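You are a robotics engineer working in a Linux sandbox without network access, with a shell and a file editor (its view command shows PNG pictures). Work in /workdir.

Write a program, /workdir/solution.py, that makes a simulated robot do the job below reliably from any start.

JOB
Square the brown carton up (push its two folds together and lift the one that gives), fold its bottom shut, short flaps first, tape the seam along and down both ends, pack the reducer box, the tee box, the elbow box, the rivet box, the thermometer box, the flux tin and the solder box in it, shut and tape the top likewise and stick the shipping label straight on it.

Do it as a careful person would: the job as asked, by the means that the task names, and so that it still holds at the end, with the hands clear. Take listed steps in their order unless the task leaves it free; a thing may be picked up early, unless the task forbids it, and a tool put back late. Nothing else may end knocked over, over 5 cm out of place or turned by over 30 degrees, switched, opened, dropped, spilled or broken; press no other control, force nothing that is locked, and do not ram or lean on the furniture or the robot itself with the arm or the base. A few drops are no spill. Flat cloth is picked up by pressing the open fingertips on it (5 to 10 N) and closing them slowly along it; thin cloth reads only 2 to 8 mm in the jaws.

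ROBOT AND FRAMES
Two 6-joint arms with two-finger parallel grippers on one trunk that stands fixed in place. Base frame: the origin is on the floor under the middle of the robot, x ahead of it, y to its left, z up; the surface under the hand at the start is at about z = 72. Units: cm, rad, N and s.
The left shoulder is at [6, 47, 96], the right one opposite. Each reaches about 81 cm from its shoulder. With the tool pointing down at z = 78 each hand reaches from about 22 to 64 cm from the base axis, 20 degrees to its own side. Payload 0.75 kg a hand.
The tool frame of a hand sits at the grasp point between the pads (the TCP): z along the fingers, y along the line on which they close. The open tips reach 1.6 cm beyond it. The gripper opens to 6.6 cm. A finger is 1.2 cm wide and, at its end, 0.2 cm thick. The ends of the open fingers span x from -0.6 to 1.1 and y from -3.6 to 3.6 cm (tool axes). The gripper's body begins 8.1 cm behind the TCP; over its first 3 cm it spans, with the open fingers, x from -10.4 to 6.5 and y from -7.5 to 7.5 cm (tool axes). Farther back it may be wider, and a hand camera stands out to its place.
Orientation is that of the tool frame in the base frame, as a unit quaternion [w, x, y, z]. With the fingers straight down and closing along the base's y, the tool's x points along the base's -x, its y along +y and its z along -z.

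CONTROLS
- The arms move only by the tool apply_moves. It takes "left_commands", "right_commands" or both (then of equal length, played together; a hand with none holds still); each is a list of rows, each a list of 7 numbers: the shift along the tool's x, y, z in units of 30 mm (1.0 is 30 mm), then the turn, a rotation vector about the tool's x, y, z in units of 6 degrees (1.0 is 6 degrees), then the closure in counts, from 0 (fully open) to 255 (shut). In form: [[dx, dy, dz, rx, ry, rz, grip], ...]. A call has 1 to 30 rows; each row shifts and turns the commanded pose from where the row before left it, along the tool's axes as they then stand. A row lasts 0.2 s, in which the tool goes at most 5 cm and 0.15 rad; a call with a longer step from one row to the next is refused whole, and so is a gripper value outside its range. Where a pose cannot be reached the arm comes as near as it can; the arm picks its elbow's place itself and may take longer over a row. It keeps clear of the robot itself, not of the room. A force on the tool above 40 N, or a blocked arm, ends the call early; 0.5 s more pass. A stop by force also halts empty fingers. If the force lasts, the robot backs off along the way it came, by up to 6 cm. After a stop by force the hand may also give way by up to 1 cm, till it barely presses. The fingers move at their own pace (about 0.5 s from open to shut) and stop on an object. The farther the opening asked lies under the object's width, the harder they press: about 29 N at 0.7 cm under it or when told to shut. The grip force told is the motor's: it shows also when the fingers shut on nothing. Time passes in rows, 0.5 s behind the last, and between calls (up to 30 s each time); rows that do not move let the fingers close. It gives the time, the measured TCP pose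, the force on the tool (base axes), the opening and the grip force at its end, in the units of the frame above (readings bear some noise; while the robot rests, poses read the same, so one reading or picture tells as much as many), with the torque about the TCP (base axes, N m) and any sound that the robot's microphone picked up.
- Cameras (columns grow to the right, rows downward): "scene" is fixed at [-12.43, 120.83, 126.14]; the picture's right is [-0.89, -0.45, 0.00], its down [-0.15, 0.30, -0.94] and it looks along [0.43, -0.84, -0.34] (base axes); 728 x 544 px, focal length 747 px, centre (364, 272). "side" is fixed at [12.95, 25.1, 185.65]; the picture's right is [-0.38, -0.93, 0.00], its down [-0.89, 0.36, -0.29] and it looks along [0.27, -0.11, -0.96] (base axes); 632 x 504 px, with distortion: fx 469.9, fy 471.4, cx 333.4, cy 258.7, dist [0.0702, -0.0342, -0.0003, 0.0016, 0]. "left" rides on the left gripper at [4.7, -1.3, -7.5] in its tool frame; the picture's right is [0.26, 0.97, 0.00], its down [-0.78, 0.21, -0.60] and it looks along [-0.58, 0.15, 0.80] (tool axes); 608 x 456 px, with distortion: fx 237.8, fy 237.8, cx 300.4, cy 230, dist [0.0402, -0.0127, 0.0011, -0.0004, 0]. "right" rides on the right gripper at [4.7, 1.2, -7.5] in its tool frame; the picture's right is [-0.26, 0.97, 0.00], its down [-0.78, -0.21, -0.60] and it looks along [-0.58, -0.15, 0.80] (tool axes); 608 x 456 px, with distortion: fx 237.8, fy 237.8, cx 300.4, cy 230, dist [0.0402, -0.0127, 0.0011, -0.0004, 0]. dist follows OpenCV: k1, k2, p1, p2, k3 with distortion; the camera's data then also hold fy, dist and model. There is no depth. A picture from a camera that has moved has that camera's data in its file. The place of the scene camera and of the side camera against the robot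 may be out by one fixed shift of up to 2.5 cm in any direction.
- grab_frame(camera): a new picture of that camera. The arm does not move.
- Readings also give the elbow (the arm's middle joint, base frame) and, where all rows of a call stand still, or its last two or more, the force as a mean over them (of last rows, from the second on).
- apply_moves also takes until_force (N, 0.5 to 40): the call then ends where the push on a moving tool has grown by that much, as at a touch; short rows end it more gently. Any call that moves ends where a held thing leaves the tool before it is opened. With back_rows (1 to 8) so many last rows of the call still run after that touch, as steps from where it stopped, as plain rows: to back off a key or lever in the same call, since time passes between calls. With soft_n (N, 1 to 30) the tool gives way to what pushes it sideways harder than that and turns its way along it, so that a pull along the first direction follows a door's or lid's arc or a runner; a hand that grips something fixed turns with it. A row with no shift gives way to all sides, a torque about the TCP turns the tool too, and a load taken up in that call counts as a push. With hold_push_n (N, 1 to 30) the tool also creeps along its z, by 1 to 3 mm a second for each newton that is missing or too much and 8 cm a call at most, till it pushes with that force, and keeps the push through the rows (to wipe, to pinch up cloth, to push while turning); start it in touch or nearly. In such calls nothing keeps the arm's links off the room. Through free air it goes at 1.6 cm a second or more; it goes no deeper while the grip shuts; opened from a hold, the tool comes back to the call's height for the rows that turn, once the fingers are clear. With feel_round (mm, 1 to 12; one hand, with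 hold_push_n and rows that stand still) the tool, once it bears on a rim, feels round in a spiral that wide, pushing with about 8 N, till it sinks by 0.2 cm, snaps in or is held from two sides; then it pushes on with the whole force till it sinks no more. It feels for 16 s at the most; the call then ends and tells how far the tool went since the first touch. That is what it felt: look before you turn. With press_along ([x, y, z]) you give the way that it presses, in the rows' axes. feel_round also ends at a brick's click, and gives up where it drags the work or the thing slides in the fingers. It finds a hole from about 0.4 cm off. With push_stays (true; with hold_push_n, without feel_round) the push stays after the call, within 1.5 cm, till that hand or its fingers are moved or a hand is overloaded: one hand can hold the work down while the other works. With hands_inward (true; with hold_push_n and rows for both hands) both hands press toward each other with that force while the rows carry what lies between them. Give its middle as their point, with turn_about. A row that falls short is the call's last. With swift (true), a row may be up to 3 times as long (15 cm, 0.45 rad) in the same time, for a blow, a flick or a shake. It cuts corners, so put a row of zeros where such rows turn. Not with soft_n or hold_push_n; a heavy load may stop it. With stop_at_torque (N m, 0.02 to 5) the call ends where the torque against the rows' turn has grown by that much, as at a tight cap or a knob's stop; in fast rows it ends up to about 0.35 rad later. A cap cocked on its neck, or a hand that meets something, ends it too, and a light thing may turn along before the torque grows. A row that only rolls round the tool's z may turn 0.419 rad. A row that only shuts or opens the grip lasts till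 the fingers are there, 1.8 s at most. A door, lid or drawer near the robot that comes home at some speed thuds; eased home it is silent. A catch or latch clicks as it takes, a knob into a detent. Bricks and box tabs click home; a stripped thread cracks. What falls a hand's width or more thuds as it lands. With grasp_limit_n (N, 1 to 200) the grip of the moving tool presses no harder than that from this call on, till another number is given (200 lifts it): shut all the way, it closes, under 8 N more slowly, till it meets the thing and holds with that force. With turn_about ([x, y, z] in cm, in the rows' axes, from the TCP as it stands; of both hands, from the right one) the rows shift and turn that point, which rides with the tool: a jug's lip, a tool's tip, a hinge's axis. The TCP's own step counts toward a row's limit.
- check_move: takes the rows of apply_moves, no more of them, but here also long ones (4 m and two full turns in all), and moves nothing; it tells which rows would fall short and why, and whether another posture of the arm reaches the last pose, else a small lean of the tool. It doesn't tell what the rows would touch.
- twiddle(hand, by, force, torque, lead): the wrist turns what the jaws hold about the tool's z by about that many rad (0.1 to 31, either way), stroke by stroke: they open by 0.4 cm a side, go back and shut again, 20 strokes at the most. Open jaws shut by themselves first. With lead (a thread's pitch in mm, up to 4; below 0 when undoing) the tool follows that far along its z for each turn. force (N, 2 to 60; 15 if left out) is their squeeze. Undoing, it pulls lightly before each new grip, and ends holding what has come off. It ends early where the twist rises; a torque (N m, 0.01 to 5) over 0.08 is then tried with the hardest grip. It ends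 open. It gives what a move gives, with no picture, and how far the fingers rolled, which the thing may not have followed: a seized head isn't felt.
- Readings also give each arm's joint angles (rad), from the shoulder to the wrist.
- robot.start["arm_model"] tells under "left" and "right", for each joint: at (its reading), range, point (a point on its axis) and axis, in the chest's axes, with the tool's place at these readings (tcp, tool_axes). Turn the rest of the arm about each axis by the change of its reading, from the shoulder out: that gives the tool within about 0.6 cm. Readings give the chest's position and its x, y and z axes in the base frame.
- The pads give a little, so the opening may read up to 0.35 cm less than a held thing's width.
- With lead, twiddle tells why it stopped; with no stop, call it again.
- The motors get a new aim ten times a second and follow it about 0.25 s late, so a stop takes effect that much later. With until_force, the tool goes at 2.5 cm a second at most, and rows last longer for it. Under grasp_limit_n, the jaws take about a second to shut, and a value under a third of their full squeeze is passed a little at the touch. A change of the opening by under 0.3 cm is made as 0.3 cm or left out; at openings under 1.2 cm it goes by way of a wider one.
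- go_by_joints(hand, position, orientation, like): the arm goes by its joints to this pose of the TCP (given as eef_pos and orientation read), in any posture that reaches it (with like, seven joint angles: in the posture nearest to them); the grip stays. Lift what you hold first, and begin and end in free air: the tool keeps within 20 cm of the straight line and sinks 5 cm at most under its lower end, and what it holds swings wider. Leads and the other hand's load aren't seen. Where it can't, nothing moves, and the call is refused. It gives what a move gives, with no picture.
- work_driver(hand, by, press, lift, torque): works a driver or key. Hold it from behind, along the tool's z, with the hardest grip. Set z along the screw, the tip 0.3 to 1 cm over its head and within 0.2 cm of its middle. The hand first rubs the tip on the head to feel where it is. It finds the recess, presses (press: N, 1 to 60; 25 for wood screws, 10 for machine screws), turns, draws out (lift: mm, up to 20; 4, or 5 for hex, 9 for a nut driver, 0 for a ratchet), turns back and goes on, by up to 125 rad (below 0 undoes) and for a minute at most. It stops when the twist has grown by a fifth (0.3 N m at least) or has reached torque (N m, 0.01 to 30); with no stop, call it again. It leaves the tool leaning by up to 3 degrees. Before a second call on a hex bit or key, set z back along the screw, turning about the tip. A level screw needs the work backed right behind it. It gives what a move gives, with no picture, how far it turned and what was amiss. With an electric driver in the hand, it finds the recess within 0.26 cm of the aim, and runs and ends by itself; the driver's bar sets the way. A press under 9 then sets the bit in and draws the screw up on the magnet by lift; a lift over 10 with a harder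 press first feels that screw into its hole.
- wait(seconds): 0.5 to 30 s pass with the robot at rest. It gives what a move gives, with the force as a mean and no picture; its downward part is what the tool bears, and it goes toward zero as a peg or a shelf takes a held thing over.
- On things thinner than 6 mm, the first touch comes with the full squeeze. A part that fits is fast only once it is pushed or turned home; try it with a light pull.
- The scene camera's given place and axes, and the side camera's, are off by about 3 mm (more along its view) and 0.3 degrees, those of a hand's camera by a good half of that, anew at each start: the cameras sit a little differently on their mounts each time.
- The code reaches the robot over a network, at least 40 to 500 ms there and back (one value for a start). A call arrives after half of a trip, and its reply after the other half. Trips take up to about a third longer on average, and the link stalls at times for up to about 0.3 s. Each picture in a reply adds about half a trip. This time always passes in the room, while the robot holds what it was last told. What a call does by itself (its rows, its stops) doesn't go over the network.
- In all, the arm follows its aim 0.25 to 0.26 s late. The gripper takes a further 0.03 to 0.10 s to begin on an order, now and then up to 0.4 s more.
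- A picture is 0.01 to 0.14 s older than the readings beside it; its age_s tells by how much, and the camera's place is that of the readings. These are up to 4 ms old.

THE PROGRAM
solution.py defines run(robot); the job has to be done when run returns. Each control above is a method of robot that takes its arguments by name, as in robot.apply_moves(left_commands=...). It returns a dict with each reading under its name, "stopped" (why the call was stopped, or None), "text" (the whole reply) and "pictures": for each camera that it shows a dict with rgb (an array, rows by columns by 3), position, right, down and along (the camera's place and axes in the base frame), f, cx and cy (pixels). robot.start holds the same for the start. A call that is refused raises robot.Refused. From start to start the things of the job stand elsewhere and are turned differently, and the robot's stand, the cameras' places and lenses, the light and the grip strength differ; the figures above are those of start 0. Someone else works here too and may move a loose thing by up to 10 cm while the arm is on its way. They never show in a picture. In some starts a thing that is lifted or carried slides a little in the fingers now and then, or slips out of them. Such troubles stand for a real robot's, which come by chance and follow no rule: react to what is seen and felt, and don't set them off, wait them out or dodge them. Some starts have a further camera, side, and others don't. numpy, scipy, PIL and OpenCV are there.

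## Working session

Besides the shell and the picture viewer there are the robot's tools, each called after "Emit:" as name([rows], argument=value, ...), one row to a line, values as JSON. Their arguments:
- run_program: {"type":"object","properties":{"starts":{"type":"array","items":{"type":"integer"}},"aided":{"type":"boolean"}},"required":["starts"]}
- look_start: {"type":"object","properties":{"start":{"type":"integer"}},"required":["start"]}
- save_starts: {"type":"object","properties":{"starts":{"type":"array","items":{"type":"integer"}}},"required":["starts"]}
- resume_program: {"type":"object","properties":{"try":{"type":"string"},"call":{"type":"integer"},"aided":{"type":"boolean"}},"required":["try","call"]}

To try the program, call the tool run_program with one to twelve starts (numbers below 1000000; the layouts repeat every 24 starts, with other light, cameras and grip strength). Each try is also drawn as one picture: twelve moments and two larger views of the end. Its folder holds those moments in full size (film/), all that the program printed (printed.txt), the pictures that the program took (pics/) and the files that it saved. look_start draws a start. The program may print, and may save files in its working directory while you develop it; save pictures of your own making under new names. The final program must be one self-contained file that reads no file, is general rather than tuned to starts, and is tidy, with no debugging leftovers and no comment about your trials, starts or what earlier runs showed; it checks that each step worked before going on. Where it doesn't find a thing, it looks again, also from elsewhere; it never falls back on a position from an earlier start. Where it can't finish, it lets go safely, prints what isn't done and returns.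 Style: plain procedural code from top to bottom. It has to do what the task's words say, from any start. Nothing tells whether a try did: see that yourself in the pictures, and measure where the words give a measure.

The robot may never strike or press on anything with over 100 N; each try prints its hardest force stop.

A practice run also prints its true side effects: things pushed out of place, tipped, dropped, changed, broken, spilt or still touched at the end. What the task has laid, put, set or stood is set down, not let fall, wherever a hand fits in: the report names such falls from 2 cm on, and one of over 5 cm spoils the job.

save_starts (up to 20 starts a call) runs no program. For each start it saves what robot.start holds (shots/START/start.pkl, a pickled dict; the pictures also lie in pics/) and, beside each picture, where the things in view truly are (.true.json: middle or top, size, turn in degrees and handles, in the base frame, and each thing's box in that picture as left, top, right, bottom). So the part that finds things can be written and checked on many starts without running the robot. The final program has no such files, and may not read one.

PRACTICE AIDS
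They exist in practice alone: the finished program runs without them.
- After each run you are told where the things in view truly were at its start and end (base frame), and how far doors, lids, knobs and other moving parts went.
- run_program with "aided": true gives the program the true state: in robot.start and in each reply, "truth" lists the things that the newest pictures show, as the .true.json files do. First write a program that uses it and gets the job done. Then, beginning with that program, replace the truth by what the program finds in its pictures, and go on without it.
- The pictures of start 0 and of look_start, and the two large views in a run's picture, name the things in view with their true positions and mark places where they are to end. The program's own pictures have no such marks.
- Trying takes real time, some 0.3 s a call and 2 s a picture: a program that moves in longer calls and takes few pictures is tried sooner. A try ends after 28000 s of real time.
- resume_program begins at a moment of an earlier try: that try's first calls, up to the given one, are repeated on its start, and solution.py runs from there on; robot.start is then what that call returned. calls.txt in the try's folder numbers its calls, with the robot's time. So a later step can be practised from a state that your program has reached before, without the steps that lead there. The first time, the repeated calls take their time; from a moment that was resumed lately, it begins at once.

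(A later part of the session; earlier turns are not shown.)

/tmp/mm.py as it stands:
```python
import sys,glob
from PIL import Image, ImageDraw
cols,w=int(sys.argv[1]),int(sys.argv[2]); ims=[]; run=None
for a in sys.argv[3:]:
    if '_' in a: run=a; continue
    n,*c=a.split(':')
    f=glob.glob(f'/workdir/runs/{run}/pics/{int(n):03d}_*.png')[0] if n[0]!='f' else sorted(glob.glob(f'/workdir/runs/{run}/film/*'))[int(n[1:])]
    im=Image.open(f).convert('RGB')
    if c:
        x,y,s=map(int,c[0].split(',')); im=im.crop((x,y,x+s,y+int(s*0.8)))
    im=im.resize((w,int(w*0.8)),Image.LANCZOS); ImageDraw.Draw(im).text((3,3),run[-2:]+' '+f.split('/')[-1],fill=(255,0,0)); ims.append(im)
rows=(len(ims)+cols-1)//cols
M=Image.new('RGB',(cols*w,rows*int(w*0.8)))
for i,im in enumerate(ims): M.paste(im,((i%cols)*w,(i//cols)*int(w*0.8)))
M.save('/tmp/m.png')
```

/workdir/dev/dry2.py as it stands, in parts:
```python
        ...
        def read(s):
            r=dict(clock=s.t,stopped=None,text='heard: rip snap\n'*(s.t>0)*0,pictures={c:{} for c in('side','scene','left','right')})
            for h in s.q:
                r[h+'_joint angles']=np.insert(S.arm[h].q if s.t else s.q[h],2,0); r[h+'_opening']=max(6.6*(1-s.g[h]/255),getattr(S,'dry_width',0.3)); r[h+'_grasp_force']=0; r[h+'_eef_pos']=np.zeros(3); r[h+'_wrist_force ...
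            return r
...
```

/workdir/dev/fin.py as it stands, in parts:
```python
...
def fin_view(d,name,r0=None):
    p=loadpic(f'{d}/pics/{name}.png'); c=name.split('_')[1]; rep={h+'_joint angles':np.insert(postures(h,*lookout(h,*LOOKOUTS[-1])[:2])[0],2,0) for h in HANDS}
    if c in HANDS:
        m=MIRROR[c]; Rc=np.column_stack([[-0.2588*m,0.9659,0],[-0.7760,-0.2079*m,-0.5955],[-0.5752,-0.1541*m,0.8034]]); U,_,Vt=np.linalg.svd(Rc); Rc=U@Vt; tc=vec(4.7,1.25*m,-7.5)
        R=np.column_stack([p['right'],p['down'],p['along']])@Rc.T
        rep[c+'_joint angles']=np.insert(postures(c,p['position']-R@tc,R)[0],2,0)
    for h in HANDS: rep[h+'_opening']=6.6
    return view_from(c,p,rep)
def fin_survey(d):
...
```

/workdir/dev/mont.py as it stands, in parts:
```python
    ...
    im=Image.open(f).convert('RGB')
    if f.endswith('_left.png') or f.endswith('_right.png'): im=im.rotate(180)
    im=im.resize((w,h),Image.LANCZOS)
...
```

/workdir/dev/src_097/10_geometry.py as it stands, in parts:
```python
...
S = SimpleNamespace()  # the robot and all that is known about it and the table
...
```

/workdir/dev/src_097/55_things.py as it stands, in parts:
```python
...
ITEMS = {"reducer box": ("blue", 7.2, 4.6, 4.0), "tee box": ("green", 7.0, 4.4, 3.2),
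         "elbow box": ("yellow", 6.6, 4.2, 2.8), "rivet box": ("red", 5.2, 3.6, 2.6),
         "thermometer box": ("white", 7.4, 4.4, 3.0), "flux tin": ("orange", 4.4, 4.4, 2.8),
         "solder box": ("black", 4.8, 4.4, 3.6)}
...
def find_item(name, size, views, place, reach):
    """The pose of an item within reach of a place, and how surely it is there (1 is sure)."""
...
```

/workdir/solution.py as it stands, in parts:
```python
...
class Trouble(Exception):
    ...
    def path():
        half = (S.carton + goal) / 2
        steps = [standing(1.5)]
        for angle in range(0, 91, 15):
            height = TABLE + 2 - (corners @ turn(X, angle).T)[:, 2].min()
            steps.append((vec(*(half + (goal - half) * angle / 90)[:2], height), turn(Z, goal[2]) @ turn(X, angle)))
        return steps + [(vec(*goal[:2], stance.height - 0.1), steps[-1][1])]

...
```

Emit:
run_program(starts=[104,51,49,60])

```text
start 104: the program ran to its end; ended at 1060 s after 461 calls; force stops 0; side effects: none; picture: runs/098_start104/film.png
truly, at the start (base frame, cm): brown carton middle [45.4, 2.7, 72.2], turned -90.0 degrees; reducer box middle [32.1, 45.3, 75.2], turned 9.0 degrees; brown carton inside top [41.0, 2.7, 80.8], turned -90.0 degrees; tee box middle [42.4, 46.7, 74.8], turned 4.0 degrees; elbow box middle [33.1, 37.6, 74.6], turned 8.0 degrees; rivet box middle [43.5, 39.0, 74.5], turned 11.0 degrees; thermometer box middle [34.2, 29.9, 74.7], turned 5.0 degrees; flux tin middle [44.5, 31.2, 74.6], turned 7.0 degrees; solder box middle [35.2, 22.1, 75.0], turned 10.0 degrees; shipping label middle [54.9, -49.4, 80.7], turned -80.0 degrees; brown carton front bottom flap middle [36.1, 2.7, 72.2], turned to 0.0 degrees (shut 90.0, open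 0.0); brown carton left bottom flap middle [36.4, 6.2, 72.9], turned to 0.0 degrees (shut 90.0, open 0.0); brown carton back bottom flap middle [36.1, -14.3, 73.2], turned to 0.0 degrees (shut 90.0, open 0.0); brown carton right bottom flap middle [36.5, -17.8, 72.5], turned to -0.0 degrees (shut 90.0, open 0.0); brown carton left wall middle [45.4, 6.2, 72.9], turned to 2.0 degrees (shut 90.0, open 0.0); brown carton back wall middle [45.5, -14.3, 73.2], turned to 178.0 degrees (shut 90.0, open 0.0)
truly, at the end (base frame, cm): brown carton middle [44.4, 7.8, 77.2], turned -34.0 degrees; shipping label middle [37.9, -3.1, 82.5], turned 55.0 degrees; order board middle [38.8, 34.4, 72.6], turned 7.0 degrees; red tape gun middle [46.2, -35.5, 76.1], turned 9.0 degrees; tape board middle [46.8, -43.6, 72.6], turned -81.0 degrees; label feeder middle [57.4, -49.0, 76.9], turned -81.0 degrees; brown carton left top flap middle [33.1, 5.0, 81.9], turned to 89.9 degrees (shut 90.0, open 0.0); brown carton left wall middle [29.5, 7.4, 77.2], turned to 89.4 degrees (shut 90.0, open 0.0); brown carton back wall middle [34.9, -6.6, 77.2], turned to 90.6 degrees (shut 90.0, open 0.0); brown carton front top flap middle [42.0, 4.3, 82.3], turned to 90.1 degrees (shut 90.0, open 0.0)
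truly, parts that move: brown carton front bottom flap turns from 90 (shut) to 0 (open) degrees: 0 at the start, -1.6 to 90.3 on the way, 90 at the end; brown carton left bottom flap turns from 90 (shut) to 0 (open) degrees: 0 at the start, 0 to 106.2 on the way, 89.7 at the end; brown carton back bottom flap turns from 90 (shut) to 0 (open) degrees: 0 at the start, -3.4 to 90.3 on the way, 90 at the end; brown carton right bottom flap turns from 90 (shut) to 0 (open) degrees: -0 at the start, -0 to 106.6 on the way, 89.7 at the end; brown carton left wall turns from 90 (shut) to 0 (open) degrees: 2 at the start, 2 to 90.7 on the way, 89.4 at the end; brown carton back wall turns from 90 (shut) to 0 (open) degrees: 178 at the start, 89.3 to 178 on the way, 90.6 at the end; brown carton right wall turns from 90 (shut) to 0 (open) degrees: 2 at the start, 2 to 90.7 on the way, 89.4 at the end; brown carton back top flap turns from 90 (shut) to 0 (open) degrees: 0 at the start, -23.1 to 90.3 on the way, 90.2 at the end
Trying to pack the tee box: the fingers have missed the tee box
The label lies 1 degrees off the carton's edges.
The carton is packed, taped and labelled.

start 51: the program ran to its end; ended at 915 s after 461 calls; force stops 0; side effects: none; picture: runs/098_start51/film.png
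truly, at the start (base frame, cm): brown carton middle [37.1, 11.9, 72.2], turned -84.0 degrees; reducer box middle [55.9, 38.8, 75.2], turned -151.0 degrees; brown carton inside top [32.7, 11.5, 80.8], turned -84.0 degrees; tee box middle [46.7, 34.1, 74.8], turned -156.0 degrees; elbow box middle [52.4, 45.8, 74.6], turned -152.0 degrees; rivet box middle [43.1, 41.1, 74.5], turned -149.0 degrees; thermometer box middle [48.9, 52.7, 74.7], turned -155.0 degrees; flux tin middle [39.6, 48.0, 74.6], turned -153.0 degrees; solder box middle [45.3, 59.7, 75.0], turned -150.0 degrees; shipping label middle [55.3, -36.5, 80.7], turned -78.0 degrees; brown carton front bottom flap middle [27.8, 11.0, 72.2], turned to 0.0 degrees (shut 90.0, open 0.0); brown carton left bottom flap middle [27.8, 14.5, 72.9], turned to 0.0 degrees (shut 90.0, open 0.0); brown carton back bottom flap middle [29.5, -5.9, 73.2], turned to 0.0 degrees (shut 90.0, open 0.0); brown carton left wall middle [36.8, 15.4, 72.9], turned to 2.0 degrees (shut 90.0, open 0.0); brown carton back wall middle [38.8, -5.0, 73.2], turned to 178.0 degrees (shut 90.0, open 0.0); brown carton front top flap middle [46.5, 12.8, 72.2], turned to 0.0 degrees (shut 90.0, open 0.0)
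truly, at the end (base frame, cm): brown carton middle [44.3, 9.2, 77.2], turned -34.0 degrees; shipping label middle [37.8, -2.4, 82.5], turned 57.0 degrees; order board middle [46.0, 46.9, 72.6], turned -153.0 degrees; tape board middle [47.1, -31.1, 72.6], turned -78.0 degrees; red tape gun middle [45.4, -24.1, 76.1], turned 16.0 degrees; label feeder middle [57.9, -36.0, 76.9], turned -78.0 degrees; brown carton left top flap middle [33.2, 6.2, 81.9], turned to 89.8 degrees (shut 90.0, open 0.0); brown carton left wall middle [29.5, 8.5, 77.2], turned to 88.6 degrees (shut 90.0, open 0.0); brown carton front top flap middle [41.9, 5.6, 82.3], turned to 90.1 degrees (shut 90.0, open 0.0)
truly, parts that move: brown carton front bottom flap turns from 90 (shut) to 0 (open) degrees: 0 at the start, -1.5 to 90.3 on the way, 90 at the end; brown carton left bottom flap turns from 90 (shut) to 0 (open) degrees: 0 at the start, 0 to 108.2 on the way, 89.7 at the end; brown carton back bottom flap turns from 90 (shut) to 0 (open) degrees: 0 at the start, -4.6 to 90.3 on the way, 90 at the end; brown carton left wall turns from 90 (shut) to 0 (open) degrees: 2 at the start, 2 to 89.8 on the way, 88.6 at the end; brown carton back wall turns from 90 (shut) to 0 (open) degrees: 178 at the start, 91.1 to 178 on the way, 91.4 at the end; brown carton front top flap turns from 90 (shut) to 0 (open) degrees: 0 at the start, -28.9 to 90.3 on the way, 90.1 at the end; brown carton left top flap turns from 90 (shut) to 0 (open) degrees: 0 at the start, -0.1 to 107.1 on the way, 89.8 at the end; brown carton right bottom flap turns from 90 (shut) to 0 (open) degrees: -0 at the start, -0 to 106.4 on the way, 89.7 at the end
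Trying to pack the thermometer box: stopped in row 5 (left hand): the held thing left the tool; the commanded pose is now the measured one
The label lies 0 degrees off the carton's edges.
The carton is packed, taped and labelled.

start 49: the program ran to its end; ended at 932 s after 491 calls; force stops 0; side effects: none; picture: runs/098_start49/film.png
truly, at the start (base frame, cm): brown carton middle [38.5, 14.0, 72.2], turned -90.0 degrees; reducer box middle [55.2, 44.4, 75.2], turned -146.0 degrees; brown carton inside top [34.0, 14.0, 80.8], turned -90.0 degrees; tee box middle [46.4, 38.8, 74.8], turned -151.0 degrees; elbow box middle [51.1, 51.0, 74.6], turned -147.0 degrees; rivet box middle [42.3, 45.4, 74.5], turned -144.0 degrees; thermometer box middle [46.9, 57.6, 74.7], turned -150.0 degrees; flux tin middle [38.1, 52.0, 74.6], turned -148.0 degrees; solder box middle [42.8, 64.2, 75.0], turned -145.0 degrees; shipping label middle [49.0, -39.0, 80.7], turned -90.0 degrees; brown carton back bottom flap middle [29.1, -3.0, 73.2], turned to 0.0 degrees (shut 90.0, open 0.0); brown carton back wall middle [38.5, -3.0, 73.2], turned to 178.0 degrees (shut 90.0, open 0.0); brown carton front bottom flap middle [29.1, 14.0, 72.2], turned to 0.0 degrees (shut 90.0, open 0.0); brown carton left bottom flap middle [29.5, 17.5, 72.9], turned to 0.0 degrees (shut 90.0, open 0.0); order board middle [44.6, 51.5, 72.6], turned -148.0 degrees; brown carton left wall middle [38.5, 17.5, 72.9], turned to 2.0 degrees (shut 90.0, open 0.0)
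truly, at the end (base frame, cm): brown carton middle [43.8, 9.4, 77.2], turned -33.0 degrees; shipping label middle [37.1, -2.2, 82.5], turned 57.0 degrees; tape board middle [42.0, -32.0, 72.6], turned -90.0 degrees; label feeder middle [51.6, -39.0, 76.9], turned -90.0 degrees; order board middle [44.6, 51.5, 72.6], turned -148.0 degrees; red tape gun middle [41.9, -24.5, 76.1], turned 3.0 degrees; brown carton left top flap middle [32.6, 6.4, 81.9], turned to 89.9 degrees (shut 90.0, open 0.0); brown carton left wall middle [28.9, 8.8, 77.2], turned to 89.1 degrees (shut 90.0, open 0.0); brown carton front top flap middle [41.4, 5.8, 82.3], turned to 90.1 degrees (shut 90.0, open 0.0)
truly, parts that move: brown carton back bottom flap turns from 90 (shut) to 0 (open) degrees: 0 at the start, -3.3 to 90.3 on the way, 90 at the end; brown carton back wall turns from 90 (shut) to 0 (open) degrees: 178 at the start, 90.9 to 178 on the way, 90.9 at the end; brown carton front bottom flap turns from 90 (shut) to 0 (open) degrees: 0 at the start, -1.4 to 90.3 on the way, 90 at the end; brown carton left bottom flap turns from 90 (shut) to 0 (open) degrees: 0 at the start, -0.8 to 105.2 on the way, 89.7 at the end; brown carton left wall turns from 90 (shut) to 0 (open) degrees: 2 at the start, 2 to 89.1 on the way, 89.1 at the end; brown carton left top flap turns from 90 (shut) to 0 (open) degrees: 0 at the start, -0.1 to 112.6 on the way, 89.9 at the end; brown carton front top flap turns from 90 (shut) to 0 (open) degrees: 0 at the start, -29 to 90.3 on the way, 90.1 at the end; brown carton right bottom flap turns from 90 (shut) to 0 (open) degrees: -0 at the start, -0 to 108.9 on the way, 89.7 at the end
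Trying to square the carton up: the carton does not give
Trying to pack the solder box: stopped in row 6 (left hand): the held thing left the tool; the commanded pose is now the measured one
The label lies 0 degrees off the carton's edges.
The carton is packed, taped and labelled.

start 60: the program ran to its end; ended at 888 s after 441 calls; force stops 0; side effects: none; picture: runs/098_start60/film.png
truly, at the start (base frame, cm): brown carton middle [43.8, 10.4, 72.2], turned -97.0 degrees; reducer box middle [30.6, 39.7, 75.2], turned 70.0 degrees; brown carton inside top [39.4, 10.9, 80.8], turned -97.0 degrees; tee box middle [34.5, 49.4, 74.8], turned 65.0 degrees; elbow box middle [37.9, 36.8, 74.6], turned 69.0 degrees; rivet box middle [41.7, 46.5, 74.5], turned 72.0 degrees; thermometer box middle [45.1, 33.9, 74.7], turned 66.0 degrees; flux tin middle [48.9, 43.6, 74.6], turned 68.0 degrees; solder box middle [52.3, 31.0, 75.0], turned 71.0 degrees; shipping label middle [61.3, -42.4, 80.7], turned -91.0 degrees; brown carton back bottom flap middle [32.5, -5.3, 73.2], turned to 0.0 degrees (shut 90.0, open 0.0); brown carton right bottom flap middle [32.4, -8.9, 72.5], turned to -0.0 degrees (shut 90.0, open 0.0); brown carton front bottom flap middle [34.5, 11.5, 72.2], turned to 0.0 degrees (shut 90.0, open 0.0); brown carton left bottom flap middle [35.3, 15.0, 72.9], turned to 0.0 degrees (shut 90.0, open 0.0); brown carton back wall middle [41.8, -6.5, 73.2], turned to 178.0 degrees (shut 90.0, open 0.0); order board middle [43.4, 40.2, 72.6], turned 68.0 degrees
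truly, at the end (base frame, cm): brown carton middle [43.7, 9.5, 77.2], turned -33.0 degrees; shipping label middle [38.1, -1.9, 82.5], turned 57.0 degrees; order board middle [43.4, 40.2, 72.6], turned 68.0 degrees; tape board middle [54.4, -35.3, 72.6], turned -91.0 degrees; brown carton left top flap middle [32.6, 6.5, 81.9], turned to 89.9 degrees (shut 90.0, open 0.0); brown carton left wall middle [28.9, 8.8, 77.2], turned to 88.7 degrees (shut 90.0, open 0.0); red tape gun middle [55.7, -25.9, 76.1], turned -1.0 degrees; label feeder middle [63.9, -42.4, 76.9], turned -91.0 degrees; brown carton front top flap middle [41.3, 5.9, 82.3], turned to 90.1 degrees (shut 90.0, open 0.0)
truly, parts that move: brown carton back bottom flap turns from 90 (shut) to 0 (open) degrees: 0 at the start, -3.2 to 90.3 on the way, 90 at the end; brown carton right bottom flap turns from 90 (shut) to 0 (open) degrees: -0 at the start, -0 to 107.2 on the way, 89.7 at the end; brown carton front bottom flap turns from 90 (shut) to 0 (open) degrees: 0 at the start, -1.5 to 90.3 on the way, 90 at the end; brown carton left bottom flap turns from 90 (shut) to 0 (open) degrees: 0 at the start, 0 to 106.4 on the way, 89.7 at the end; brown carton back wall turns from 90 (shut) to 0 (open) degrees: 178 at the start, 90.5 to 178 on the way, 91.3 at the end; brown carton left wall turns from 90 (shut) to 0 (open) degrees: 2 at the start, 2 to 89.5 on the way, 88.7 at the end; brown carton right wall turns from 90 (shut) to 0 (open) degrees: 2 at the start, 2 to 89.5 on the way, 88.7 at the end; brown carton left top flap turns from 90 (shut) to 0 (open) degrees: 0 at the start, -0.3 to 104.4 on the way, 89.9 at the end
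The label lies 1 degrees off the carton's edges.
The carton is packed, taped and labelled.
```

```bash
cd /workdir; cp solution.py dev/solution_098.py; cp -r dev/src dev/src_098; cat > /tmp/insp.py <<'E'
# montage of the inspection pictures, the packed carton and the label for final-build runs
import sys,glob,os,subprocess
args=[]
for run in sys.argv[1:]:
    P=[(int(os.path.basename(f)[:3]),os.path.basename(f)[4:-4]) for f in sorted(glob.glob(f'/workdir/runs/{run}/pics/*.png'))]
    insp=[P[i][0] for i in range(25,len(P)-2) if [c for _,c in P[i:i+3]]==['side','left','right'] and P[i+2][0]-P[i][0]==2]
    packs=[i for i in range(len(P)-2) if [c for _,c in P[i:i+3]]==['left','side','side'] and P[i+1][0]-P[i][0]==1 and P[i][0]>insp[0]+10]
    print(run,insp,[P[i][0] for i in packs])
    full=P[packs[-1]+2][0]
    first=[n for n in insp if n<full][-1]
    args+=[run,f'{first+1}:170,130,240',f'{first+2}:200,130,240',f'{full}:170,120,300',f'{insp[-1]+1}:170,130,240',f'{insp[-1]+2}:200,130,240',f'{P[-1][0]}:170,120,300']
subprocess.run(['python3','/tmp/mm.py','6','270']+args)
E
python3 /tmp/insp.py 098_start104 098_start51 098_start49 098_start60
```

```text
098_start104 [218, 483] [276, 349]
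098_start51 [219, 483] [314, 354]
098_start49 [242, 511] [358, 375]
098_start60 [217, 461] [335]
```

View /tmp/m.png

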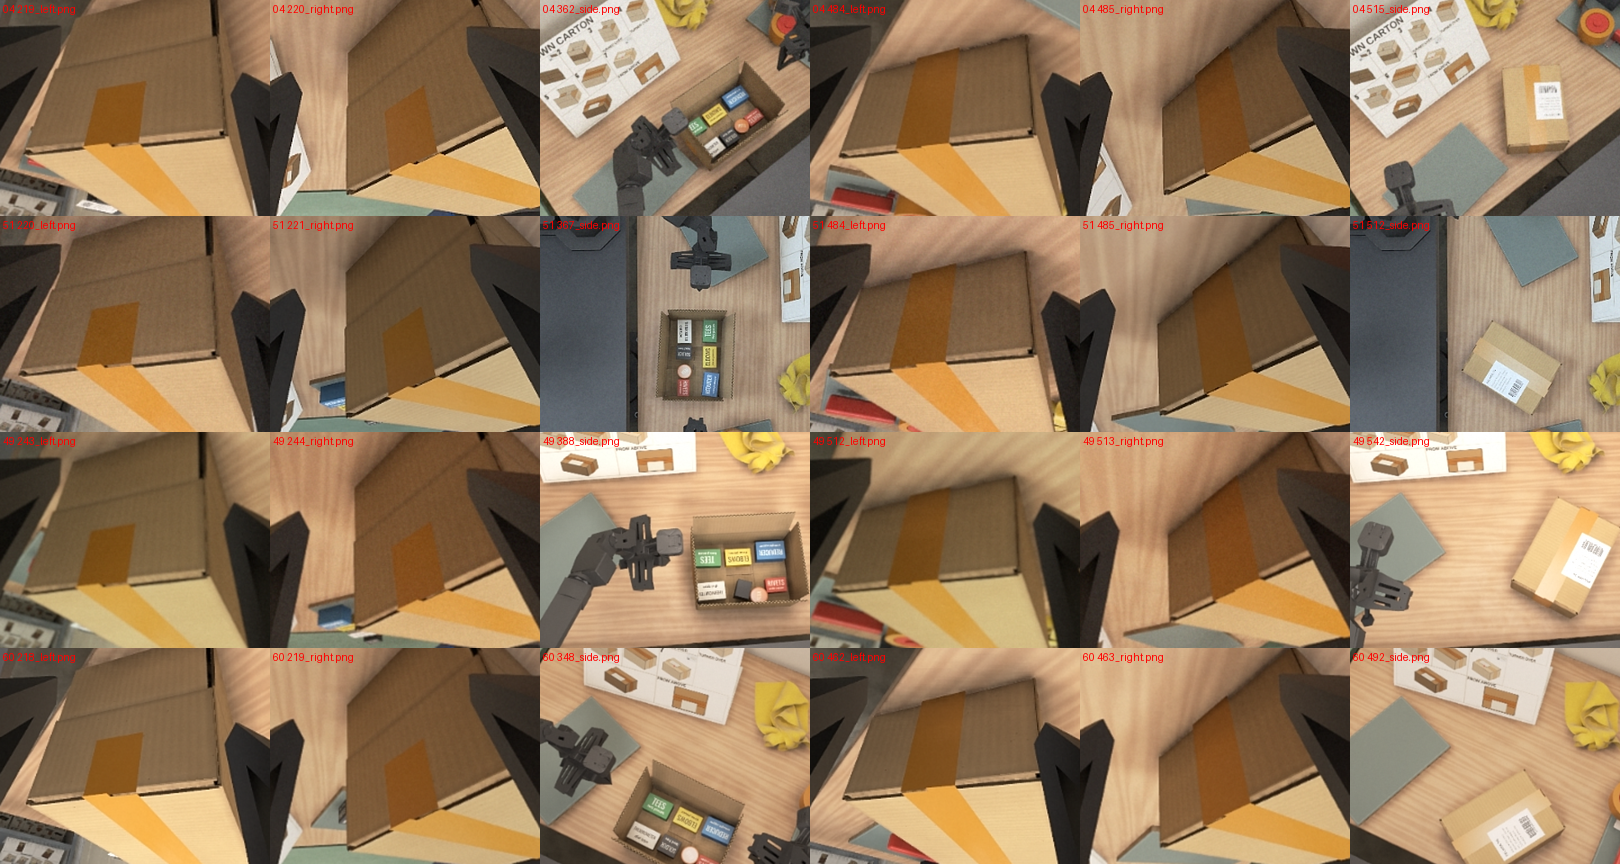

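```bash
cd /workdir; ls runs/098_start49/pics | grep png | sed 's/_side.png/s/;s/_left.png/L/;s/_right.png/R/' | tr '\n' ' ' | cut -c230-420; python3 /tmp/mm.py 3 500 098_start49 358 359:80,150,420 364:80,150,420 375 376:80,150,420 388:320,200,170; cat dev/src/85_pack.py
```

```text
233R 242s 243L 244R 248s 253s 257s 263s 267s 273s 278s 287L 288s 299L 300s 311L 312s 323L 324s 335L 336s 347L 348s 358L 359s 371s 373L 375L 376s 388s 395s 409s 417s 419s 425s 433s 436s 437R 4

# ---------------------------------------------------------------- packing

# Each item's place along the carton, its row, and the side from which it is slid up to a wall or neighbour.
SLOTS = {"reducer box": (-8.2, -1, 1), "tee box": (8.3, -1, -1), "elbow box": (0.1, -1, 0), "rivet box": (-9.0, 1, 1),
         "thermometer box": (8.1, 1, -1), "flux tin": (-4.2, 1, 1), "solder box": (1.2, 1, 0)}
FLOOR = 1.5 * CARD - 2 * HALF_HEIGHT


def spread_long_flaps():
    """Bends the long flaps outward to make room for the hand."""
    def push(hand, angle, away=0, up=0):
        out = MIRROR[hand] * Y
        normal = out * cos(angle) - Z * sin(angle)
        point = HALF_WIDTH * out + 6.5 * (Z * cos(angle) + out * sin(angle)) + up * Z
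        point -= (away + 0.6 + 0.7 * max(0, 1 - angle / 20)) * normal
        R = turn(Y, -22 * MIRROR[hand]) @ leaning(90 * MIRROR[hand], 0)
        return on_carton(tips_at(point, R, 0, 5 * normal * min(1, angle / 8) * (away == 0)))

    if S.failures:
        see_carton(0, 0, (-12, 0), (-12, 0))
    bring_carton_back(4)
    for hand in HANDS[::-1]:
        travel(hand, push(hand, 0, 1.2, 5), push(hand, 0), push(hand, 32))
        if hand == "right":
            confirm_carton()
    move(step=2, **{hand: push(hand, 0, 1.2) for hand in HANDS})
    move(step=1, **{hand: [push(hand, angle) for angle in (0, 8, 20, 32)] for hand in HANDS})
    move(step=1.5, **{hand: [push(hand, 10, 1), push(hand, 10, 1, 7)] for hand in HANDS})
    S.flaps = [0, 0, -10, -10]
    park("right")


def packing_way(name, pose, facing, quarter, sideways):
    """Aims for grasping an item, lifting it, and lowering it into its slot with the hand leaning over the middle."""
    _, width, height = S.sizes[name]
    x, row, approach = SLOTS[name]
    pitch = np.interp(facing * x, (-8, -4, 0, 4, 8), (-24, -5, 12, 22, 32))
    azimuth = pose[2] + 90 * quarter
    R = leaning(azimuth, np.clip(pitch, -22, 27))
    middle = vec(pose[0], pose[1], level_at(pose) + height / 2)
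    grasp = tips_at(middle + (height / 2 - 1.1) * Z + 0.9 * R[:, 2], R, min(OPEN, width + 2))
    held = (middle - grasp.p) @ R
    grasp = tips_at(backed(grasp, -1.6).p, turn(heading(azimuth), sideways) @ R, grasp.opening)
    lowering = []
    for up, share, short in ((21, 0.3, 3), (14, 0.6, 2.2), (9, 0.9, 1.6), (4, 1, 1.2), (1, 1, 1), (0.4, 1, 0), (0, 1, 0)):
        R = turn(X, 20 * row * share) @ leaning(90 - 90 * facing, pitch * (share if x > 0 else 1))
        place = vec(x + short * approach, 3.8 * row * share, FLOOR + up + height / 2 * cos(20) + width / 2 * sin(20))
        lowering.append(on_carton(Aim(place - R @ held, R)))
    return grasp, lowering


def plan_packing(name, pose):
    """The way to take an item that suits the arm's joints and keeps the hand clear."""
    blocks = surroundings([name, "order board"])[1:] + carton_blocks(S.carton, S.flaps)

    def merit(choice):
        grasp, lowering = packing_way(name, pose, *choice)
        margin, path = max(joint_paths("left", [grasp, shifted(grasp, 21 * Z)] + lowering[:3:2] + lowering[-1:]), key=lambda way: way[0])
        free = room(hand_points("left", grasp.opening), [grasp, backed(grasp, 4), shifted(grasp, 12 * Z), lowering[-1]], blocks)
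        return (2 * min(margin, 0.3) + 0.3 * min(path[:, 2].min(), 1.2) - 0.05 * effort("left", path[0])
                + 0.5 * min(free[:3].min(), 1.2) + 0.2 * min(free[3], 1) - 0.02 * abs(choice[2]))

    length, width, _ = S.sizes[name]
    quarters = (0, 2) if length - width > 1 else (0, 1, 2, 3)
    choice = max(itertools.product((1, -1), quarters, (0, 12, -12)), key=merit)
    note("   plan", name, choice, round(merit(choice), 2))  #D
    return choice


def look_for(name):
    """Searches the table and the carton for an item, on whichever side it may lie."""
    length, width, height = ITEMS[name][1:]
    board = S.things["order board"]
    between = (board + S.carton) / 2
    for spot in (board - 9 * X, board + 5 * X, between - 11 * X, between + 7 * X, S.carton - 3 * X, board + 14 * Y):
        travel("left", Aim(vec(np.clip(spot[0], 26, 54), spot[1], 101), DOWNWARD, OPEN))
        views = [look("left")]
        fits = {size: find_item(name, size, views, spot, 24)
                for size in ((length, width, height), (length, height, width), (width, height, length))}
        size = max(fits, key=lambda size: fits[size][1])
        if fits[size][1] > 0.9:
            S.things[name], S.sizes[name] = fits[size][0], size
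            compare_item(name, fits[size][0])  #D
            return
    raise Trouble(f"the {name} is not to be seen")


def hover_over(name):
    """Brings the left hand over an item and looks at it from there. Returns its pose and the way to take it."""
    for _ in range(3):
        pose = S.things[name]
        choice = plan_packing(name, pose)
        grasp, lowering = packing_way(name, pose, *choice)
        travel("left", shifted(grasp, 9 * Z), grasp, shifted(grasp, 21 * Z), *lowering)
        seen, certainty = find_item(name, S.sizes[name], [look("left")], pose, 12)
        check(certainty > 0.85, f"the {name} is not where it was")
        compare_item(name, seen)  #D
        length, width, _ = S.sizes[name]
        seen[2] = pose[2] + (length > width) * wrap(seen[2] - pose[2], 180 if length - width > 1 else 90)
        S.things[name] = seen
        if norm((seen - pose) * vec(1, 1, 0.1)) < 2:
            break
    return seen, choice


def set_down(grasp):
    """Takes the item in the left hand back to where it stood."""
    high = shifted(grasp, 21 * Z)._replace(opening=0)
    move(step=2, left=shifted(aimed("left"), max(0, high.p[2] - aimed("left").p[2]) * Z))
    move(step=2.5, left=[high, grasp._replace(opening=0)])
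    set_fingers("left", grasp.opening)
    S.arm["left"].put_back = None


def pack(name):
    if S.failures or name not in S.things:
        S.things.pop(name, None)
        see_carton()
        bring_carton_back(7)
        look_for(name)
    if (np.abs(in_carton(vec(*S.things[name][:2], 0))[:2]) < (HALF_LENGTH, HALF_WIDTH)).all():
        del S.things[name]
        return
    pose, choice = hover_over(name)
    see_carton()
    grasp, lowering = packing_way(name, pose, *choice)
    move(free=True, left=shifted(grasp, 3.5 * Z))
    move(step=1.5, left=grasp)
    set_fingers("left", 0)
    check(abs(opening_of("left") - S.sizes[name][1]) < 1, f"the fingers have missed the {name}")
    del S.things[name]
    S.arm["left"].put_back = partial(set_down, grasp)
    move(free=True, left=[shifted(grasp, 21 * Z)._replace(opening=0), lowering[0]])
    move(step=1.8, left=lowering[1:-3])
    move(step=0.8, left=lowering[-3:])
    check(opening_of("left") > 1, f"the {name} has slipped from the fingers")
    set_fingers("left", opening_of("left") + 1.5)
    S.arm["left"].put_back = None
    move(step=2.5, left=lowering[-4::-1])
    compare_packed(name)  #DTraceback (most recent call last):
  File "/tmp/mm.py", line 7, in <module>
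    f=glob.glob(f'/workdir/runs/{run}/pics/{int(n):03d}_*.png')[0] if n[0]!='f' else sorted(glob.glob(f'/workdir/runs/{run}/film/*'))[int(n[1:])]
      ~~~~~~~~~~~~~~~~~~~~~~~~~~~~~~~~~~~~~~~~~~~~~~~~~~~~~~~~~^^^
IndexError: list index out of range
```

View /tmp/m.png

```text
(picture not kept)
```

```bash
cd /workdir; python3 /tmp/mm.py 3 500 098_start49 358 359:60,150,440 371:60,150,440 373 376:60,150,440 388:320,200,170; sed -n '/^3[0-4][0-9] /p' runs/098_start49/calls.txt | tr '\n' ';' | sed 's/ s apply_moves//g' | cut -c1-900
```

```text
300 584.1;301 585.6;302 588.4;303 592.0;304 592.0 s grab_frame;305 592.5 s grab_frame;306 594.1;307 595.2;308 596.8;309 602.6;310 605.1;311 607.1;312 608.7;313 611.5;314 616.3;315 616.3 s grab_frame;316 616.9 s grab_frame;317 618.5;318 619.6;319 621.2;320 623.5;321 624.6;322 625.4;323 626.8;324 628.2;325 629.7;326 631.9;327 632.0 s grab_frame;328 635.3;329 635.3 s grab_frame;330 639.8;331 639.9 s grab_frame;332 640.4 s grab_frame;333 642.0;334 643.2;335 644.8;336 649.5;337 652.2;338 654.0;339 655.5;340 658.5;341 660.7;342 662.9;343 663.0 s grab_frame;344 664.9;345 669.5;346 672.0;347 674.2;348 676.2;349 678.8;
```

View /tmp/m.png

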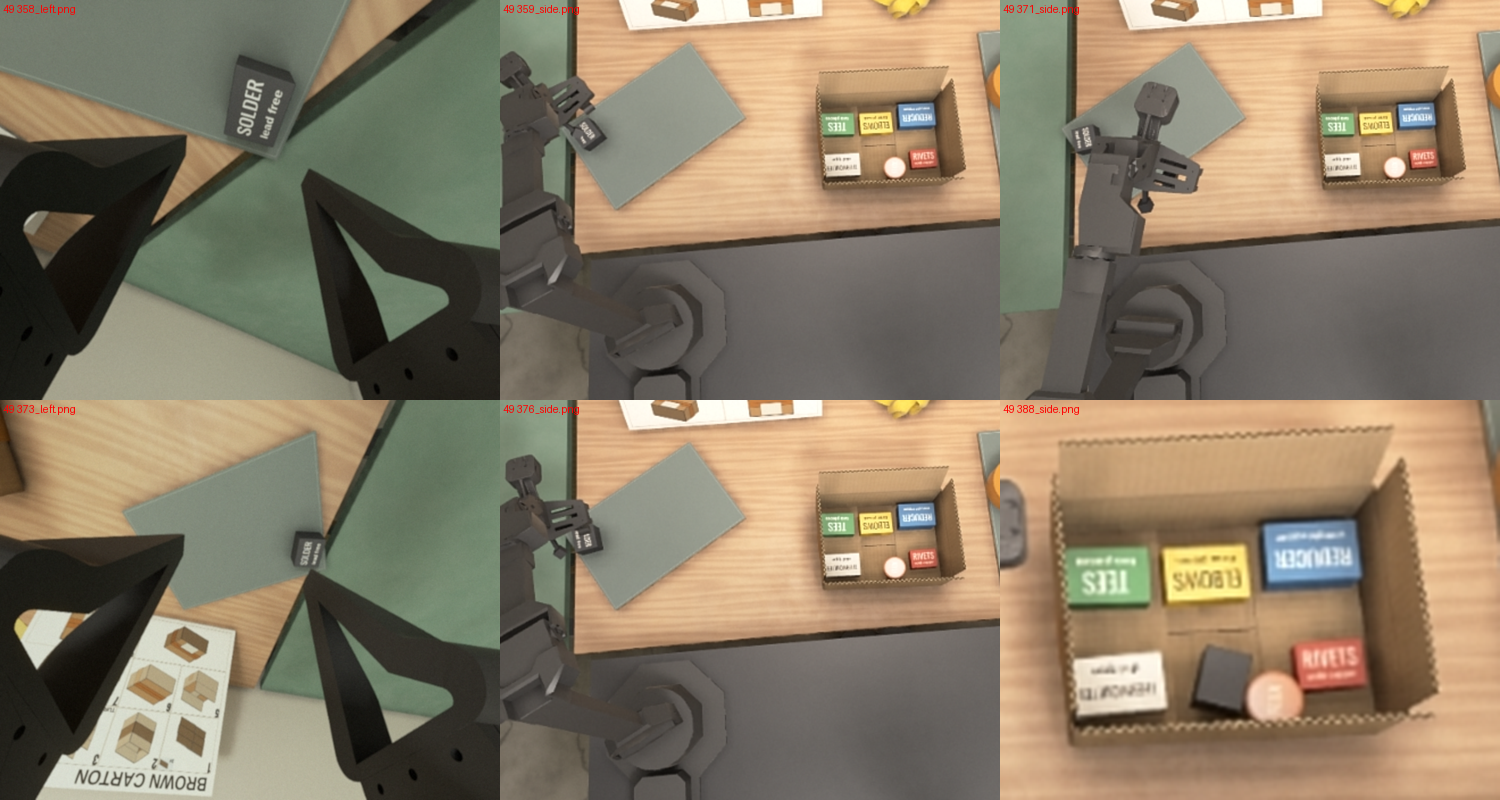

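```bash
cd /workdir; cat dev/fin.py; grep -n "^ITEMS" -A6 dev/src/55_things.py; grep -n "def find_item" -A40 dev/src/55_things.py
```

```text
# offline survey of a final-build run: fin_survey(dir)
exec(open('/workdir/dev/env.py').read())
def fin_view(d,name,r0=None):
    p=loadpic(f'{d}/pics/{name}.png'); c=name.split('_')[1]; rep={h+'_joint angles':np.insert(postures(h,*lookout(h,*LOOKOUTS[-1])[:2])[0],2,0) for h in HANDS}
    if c in HANDS:
        m=MIRROR[c]; Rc=np.column_stack([[-0.2588*m,0.9659,0],[-0.7760,-0.2079*m,-0.5955],[-0.5752,-0.1541*m,0.8034]]); U,_,Vt=np.linalg.svd(Rc); Rc=U@Vt; tc=vec(4.7,1.25*m,-7.5)
        R=np.column_stack([p['right'],p['down'],p['along']])@Rc.T
        rep[c+'_joint angles']=np.insert(postures(c,p['position']-R@tc,R)[0],2,0)
    for h in HANDS: rep[h+'_opening']=6.6
    return view_from(c,p,rep)
def fin_survey(d):
    noerr(); S.overview='side'; S.wood,S.board,S.things,S.stance,S.back,S.background={}, {}, {}, None, 59.0, 0; S.failures=0; S.unsure=False
    S.sizes = {name: item[1:] for name, item in ITEMS.items()} | {name: (*size, 0) for name, size in FLAT_THINGS.items()}
    S.arm={h:SimpleNamespace(q=np.zeros(6),opening=0,load=[]) for h in HANDS}
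    N=[f.split('/')[-1][:-4] for f in sorted(glob.glob(d+'/pics/*.png'))][4:18]
    V=[fin_view(d,n) for n in N]; views=[v for v in V if v.camera=='side']; hv=[v for v in V if v.camera!='side']
    S.things=calibrate(views[1:],hv); views[0].R, views[0].t = views[1].R, views[1].t
    board = S.things["tape board"]
    S.things.update({"tape gun": find_gun(views, board, 22), "label feeder": find_label(views, vec(*board[:2], board[2] + 90), 20, LABEL_LIES)})
    for name in ITEMS:
        pose, certainty = find_item(name, S.sizes[name], views + hv[-4::2], S.things["order board"], 19)
        if certainty > 0.62: S.things[name], S.back = pose, max(S.back, pose[0] + 5)
for _n in 'compare_things compare_carton compare_gun compare_item'.split(): globals()[_n]=lambda *a:None
81:ITEMS = {"reducer box": ("blue", 7.2, 4.6, 4.0), "tee box": ("green", 7.0, 4.4, 3.2),
82-         "elbow box": ("yellow", 6.6, 4.2, 2.8), "rivet box": ("red", 5.2, 3.6, 2.6),
83-         "thermometer box": ("white", 7.4, 4.4, 3.0), "flux tin": ("orange", 4.4, 4.4, 2.8),
84-         "solder box": ("black", 4.8, 4.4, 3.6)}
85-
86-
87-def coloured(view, colour):
128:def find_item(name, size, views, place, reach):
129-    """The pose of an item within reach of a place, and how surely it is there (1 is sure)."""
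130-    length, width, height = size
131-    likeness = patches_of(ITEMS[name][0], views, height)
132-    if name == "flux tin":  # its lid shines as pale as the table
133-        likeness = np.maximum(likeness, 0.7 * patches_of(("orange", "brown"), views, height))
134-    swing, quarters = (0, [0]) if is_round(name, size) else (45 if length - width < 1 else 15, [0, 90])
135-    allowed, fits = near(place, reach), [(place, 0)]
136-    for _ in range(3):
137-        rough, score = find_rectangle(likeness, (length, width), range(0, 180, 6), allowed, 1.2)
138-        if score < 0.1 or fits[-1][1] > 1.1:
139-            break
140-        allowed = allowed & ~near(rough, 4)
141-        for quarter in quarters:
142-            pose, share = locate(views, partial(item_edges, name, size, level_at(rough)), rough + (0, 0, quarter), 1.2, swing,
143-                                 lambda view: 0.6 * np.nan_to_num(painted(view, ITEMS[name][0])))
144-            fits.append((pose, (2 if is_round(name, size) else 1.5) * np.sqrt(score * max(share, 0))))
145-            note("   found", name, size, pose, round(score, 2), round(share, 2))  #D
146-    return max(fits, key=lambda fit: fit[1])
147-
148-
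149-# The gun's own axes run along its handle to the roller, toward its roll, and along the roller.
150-ROLLER, ROLL, HANDLE = vec(14.2, -5.1, 0), vec(3.8, 0.9, 0), vec(-9.15, -1.8, 0)
151-GUN_LIES = BOARD + 2.9
152-
153-
154-def gun_edges(eye):
155-    handle = [line(vec(-15, side, GUN_LIES + 1.5), vec(-4, side, GUN_LIES + 1.5), 0.5) for side in (-2.9, -0.7)]
156-    return np.vstack([ring(ROLL + (GUN_LIES + 2.6) * Z, radius, 0.5) for radius in (5.35, 3.3)] + handle)
157-
158-
159-def find_gun(views, place, reach):
160-    """The pose of the tape gun lying on its side within reach of a place, or None."""
161-    red = from_above(views, partial(coloured, colour="red"), GUN_LIES + 1)
162-    pose, score = find_rectangle(red, (12, 2.6), range(-60, 75, 4), near(place[:2] + HANDLE[:2], reach), 1.2)
163-    if score < 0.4:
164-        return None
165-    pose[:2] = placed(-HANDLE, pose)[:2]
166-    pose, share = locate(views, gun_edges, pose, 2.1, 8)
167-    note("   found gun", pose, round(score, 2), round(share, 2))  #D
168-    return pose if share > 0.3 else None
```

```bash
cd /workdir; cat > /tmp/i.py <<'E'
exec(open('/workdir/dev/fin.py').read())
_note=note; note=lambda *a:None
for d,name,pics in (('098_start49','solder box',('358_left','373_left','375_left')),('098_start51','thermometer box',None),('098_start104','tee box',None)):
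    d='/workdir/runs/'+d; fin_survey(d); print(d,name,S.things[name]); p0=S.things[name].copy()
    if not pics:
        print(' '.join(f.split('/')[-1][:-4] for f in sorted(glob.glob(d+'/pics/*.png')) if 255<int(f.split('/')[-1][:3])<360)); continue
    l,w,h=ITEMS[name][1:]
    for pic in pics:
        v=fin_view(d,pic)
        for size in ((l,w,h),(l,h,w),(w,h,l)):
            print(pic,size,*find_item(name,size,[v],p0,15))
E
python3 /tmp/i.py; sed -n 87,127p dev/src/55_things.py
```

```text
/workdir/runs/098_start49 solder box [42.2 64.4 35.2]
358_left (4.8, 4.4, 3.6) [42.  64.9 35.6] 1.3907585887832685
358_left (4.8, 3.6, 4.4) [ 42.   65.2 126. ] 1.1258769696722255
358_left (4.4, 3.6, 4.8) [41.8 64.4 36. ] 1.0972110305699614
373_left (4.8, 4.4, 3.6) [ 40.9  65.  191.2] 0.9458472232101203
373_left (4.8, 3.6, 4.4) [40.7 64.6  8.4] 0.7371277742072797
373_left (4.4, 3.6, 4.8) [40.4 64.6 10.4] 0.7102144630416067
375_left (4.8, 4.4, 3.6) [40.9 65.2 11.6] 1.3113240720435373
375_left (4.8, 3.6, 4.4) [40.2 64.7 12. ] 1.1493731669594407
375_left (4.4, 3.6, 4.8) [40.5 64.8 12. ] 1.2219278432733738
/workdir/runs/098_start51 thermometer box [48.7 53.1 25.6]
256_side 266_left 267_side 278_left 279_side 290_left 291_side 302_left 303_side 314_left 315_side 326_side 328_left 331_left 332_side 342_left 343_side 354_left 355_side
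/workdir/runs/098_start104 tee box [42.7 46.9  5.2]
264_left 265_side 276_left 277_side 286_side 288_left 290_left 291_side 302_left 303_side 314_left 315_side 326_left 327_side 338_left 339_side 349_left 350_side
def coloured(view, colour):
    """1 where the picture has this colour or one of these, and NaN where the robot is in the way."""
    known = [(name, ground[view.camera] + values) for ground, colours in ((S.wood, FROM_WOOD), (S.board, FROM_BOARD))
             for name, *values in colours]
    if view.nearest is None:
        image = np.dstack([view.light, view.warmth, view.green])
        view.nearest = np.argmin([(((image - np.float32(values)) * np.float32([1, 1, 3])) ** 2).sum(2) for _, values in known], 0)
    return np.where(robot_in(view), np.float32("nan"), np.float32([name in colour for name, _ in known])[view.nearest])


def painted(view, colour):
    """The image of a colour with its gaps of the width of letters filled."""
    image = coloured(view, colour)
    width = int(1.1 * view.picture["f"] / (view.t[2] - TABLE)) // 2 * 2 + 1
    white = cv2.dilate(coloured(view, "white"), np.ones((3, 3))) > 0
    return np.where(white & np.isfinite(image), cv2.morphologyEx(np.nan_to_num(image), cv2.MORPH_CLOSE, np.ones((width, width))), image)


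def patches_of(colour, views, height):
    """A map of how much each place looks like the top of a small thing of this colour and height."""
    top, foot = (from_above(views, partial(painted, colour=colour), BOARD + up) for up in (height - 0.2, 0.3))
    large = cv2.morphologyEx(np.nan_to_num(top, nan=1), cv2.MORPH_OPEN, cv2.getStructuringElement(cv2.MORPH_ELLIPSE, (21, 21)))
    return np.nan_to_num(top - large) * (0.55 + 0.45 * np.nan_to_num(foot, nan=1))


def near(place, reach):
    return np.linalg.norm(MAP[..., :2] - place[:2], axis=-1) < reach


def is_round(name, size):
    return name == "flux tin" and size[0] == size[1]


def item_edges(name, size, level, eye):
    length, width, height = size
    if is_round(name, size):
        return ring((0, 0, level + height), width / 2, 0.3)
    faces = block_faces((-length / 2, -width / 2, level), (length / 2, width / 2, level + height))
    return sided_edges(rims(faces, 0.4), faces, eye)
```

```bash
cd /workdir; python3 /tmp/mm.py 3 420 098_start104 276 290 288; grep -n "  # \|^# " solution.py | cut -c1-190 | sed 's/^\([0-9]*\):.*  # /\1: # /'; sed -n 1,32p solution.py; grep -n "open(\|import\|truth\|pickle\|sleep" solution.py
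```

```text
22: # the robot and all that is known about it and the table
34:# ---------------------------------------------------------------- geometry
126:# ---------------------------------------------------------------- the arms
134: # how far the joints yield per N m
208:# ---------------------------------------------------------------- poses to aim at
210: # push: force (N) and torque (N m)
253:# ---------------------------------------------------------------- keeping clear
298:# ---------------------------------------------------------------- moving
491:# ---------------------------------------------------------------- pictures
713:# ---------------------------------------------------------------- surveying the table
717: # turn and shift of a camera on its mount
718: # ... and of the tool
907:# ---------------------------------------------------------------- finding the things
909:# The carton is 24 x 17 inside. Its pose is that of its middle, with the azimuth of its seam toward the left end.
911:# A stance: the turn about the seam, the length below the walls, the middle's z and the angle at the left fold.
918: # left, right, back, front
980:# Colours as light, warmth and green, measured from those of the table or of the boards.
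1037: # its lid shines as pale as the table
1053:# The gun's own axes run along its handle to the roller, toward its roll, and along the roller.
1088:# ---------------------------------------------------------------- what stands where
1090: # the robot's own
1267:# ---------------------------------------------------------------- squaring the carton up
1270: # puts the upper corner of a fingertip that stands on the table on the fold's upper layer
1392: # the fingertip stands on the fold, not beside it
1494:# ---------------------------------------------------------------- turning the carton
1496: # the carton's poses that suit the arms
1591:# ---------------------------------------------------------------- folding the flaps
1791:# ---------------------------------------------------------------- taping
1794: # how far from the carton's middle the roller is on an end wall
1854: # the outline overstates the pivot and understates the slide
1932: # the handle twists back once the roller rests on the board
1965: # the wall's push swings the roller sideways by as much
1973: # a push would take it over the top edge
1977: # the handle goes on twisting till it lies against the fingers
1996: # well inside the edge, whether the wall is where it was seen or where it was felt
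2069:# ---------------------------------------------------------------- packing
2071:# Each item's place along the carton, its row, and the side from which it is slid up to a wall or neighbour.
2207:# ---------------------------------------------------------------- the label
2295:# ---------------------------------------------------------------- the job
"""Squares up a flat carton, tapes its bottom, packs it, tapes its top and labels it.

Lengths are in cm, forces in N, joint angles in rad and all other angles in degrees.
"""
import itertools
import re
from collections import namedtuple
from contextlib import suppress
from functools import partial
from types import SimpleNamespace

import cv2
import numpy as np
from scipy.optimize import minimize
from scipy.spatial.transform import Rotation


class Trouble(Exception):
    """A step has not done what it should."""


S = SimpleNamespace()  # the robot and all that is known about it and the table
HANDS = ("left", "right")
TABLE = 72.0
X, Y, Z = np.eye(3)
CORNERS = np.array(list(itertools.product((-1.0, 1.0), repeat=3)))


def check(condition, complaint):
    if not condition:
        raise Trouble(complaint)

5:import itertools
6:import re
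7:from collections import namedtuple
8:from contextlib import suppress
9:from functools import partial
10:from types import SimpleNamespace
12:import cv2
13:import numpy as np
14:from scipy.optimize import minimize
15:from scipy.spatial.transform import Rotation
```

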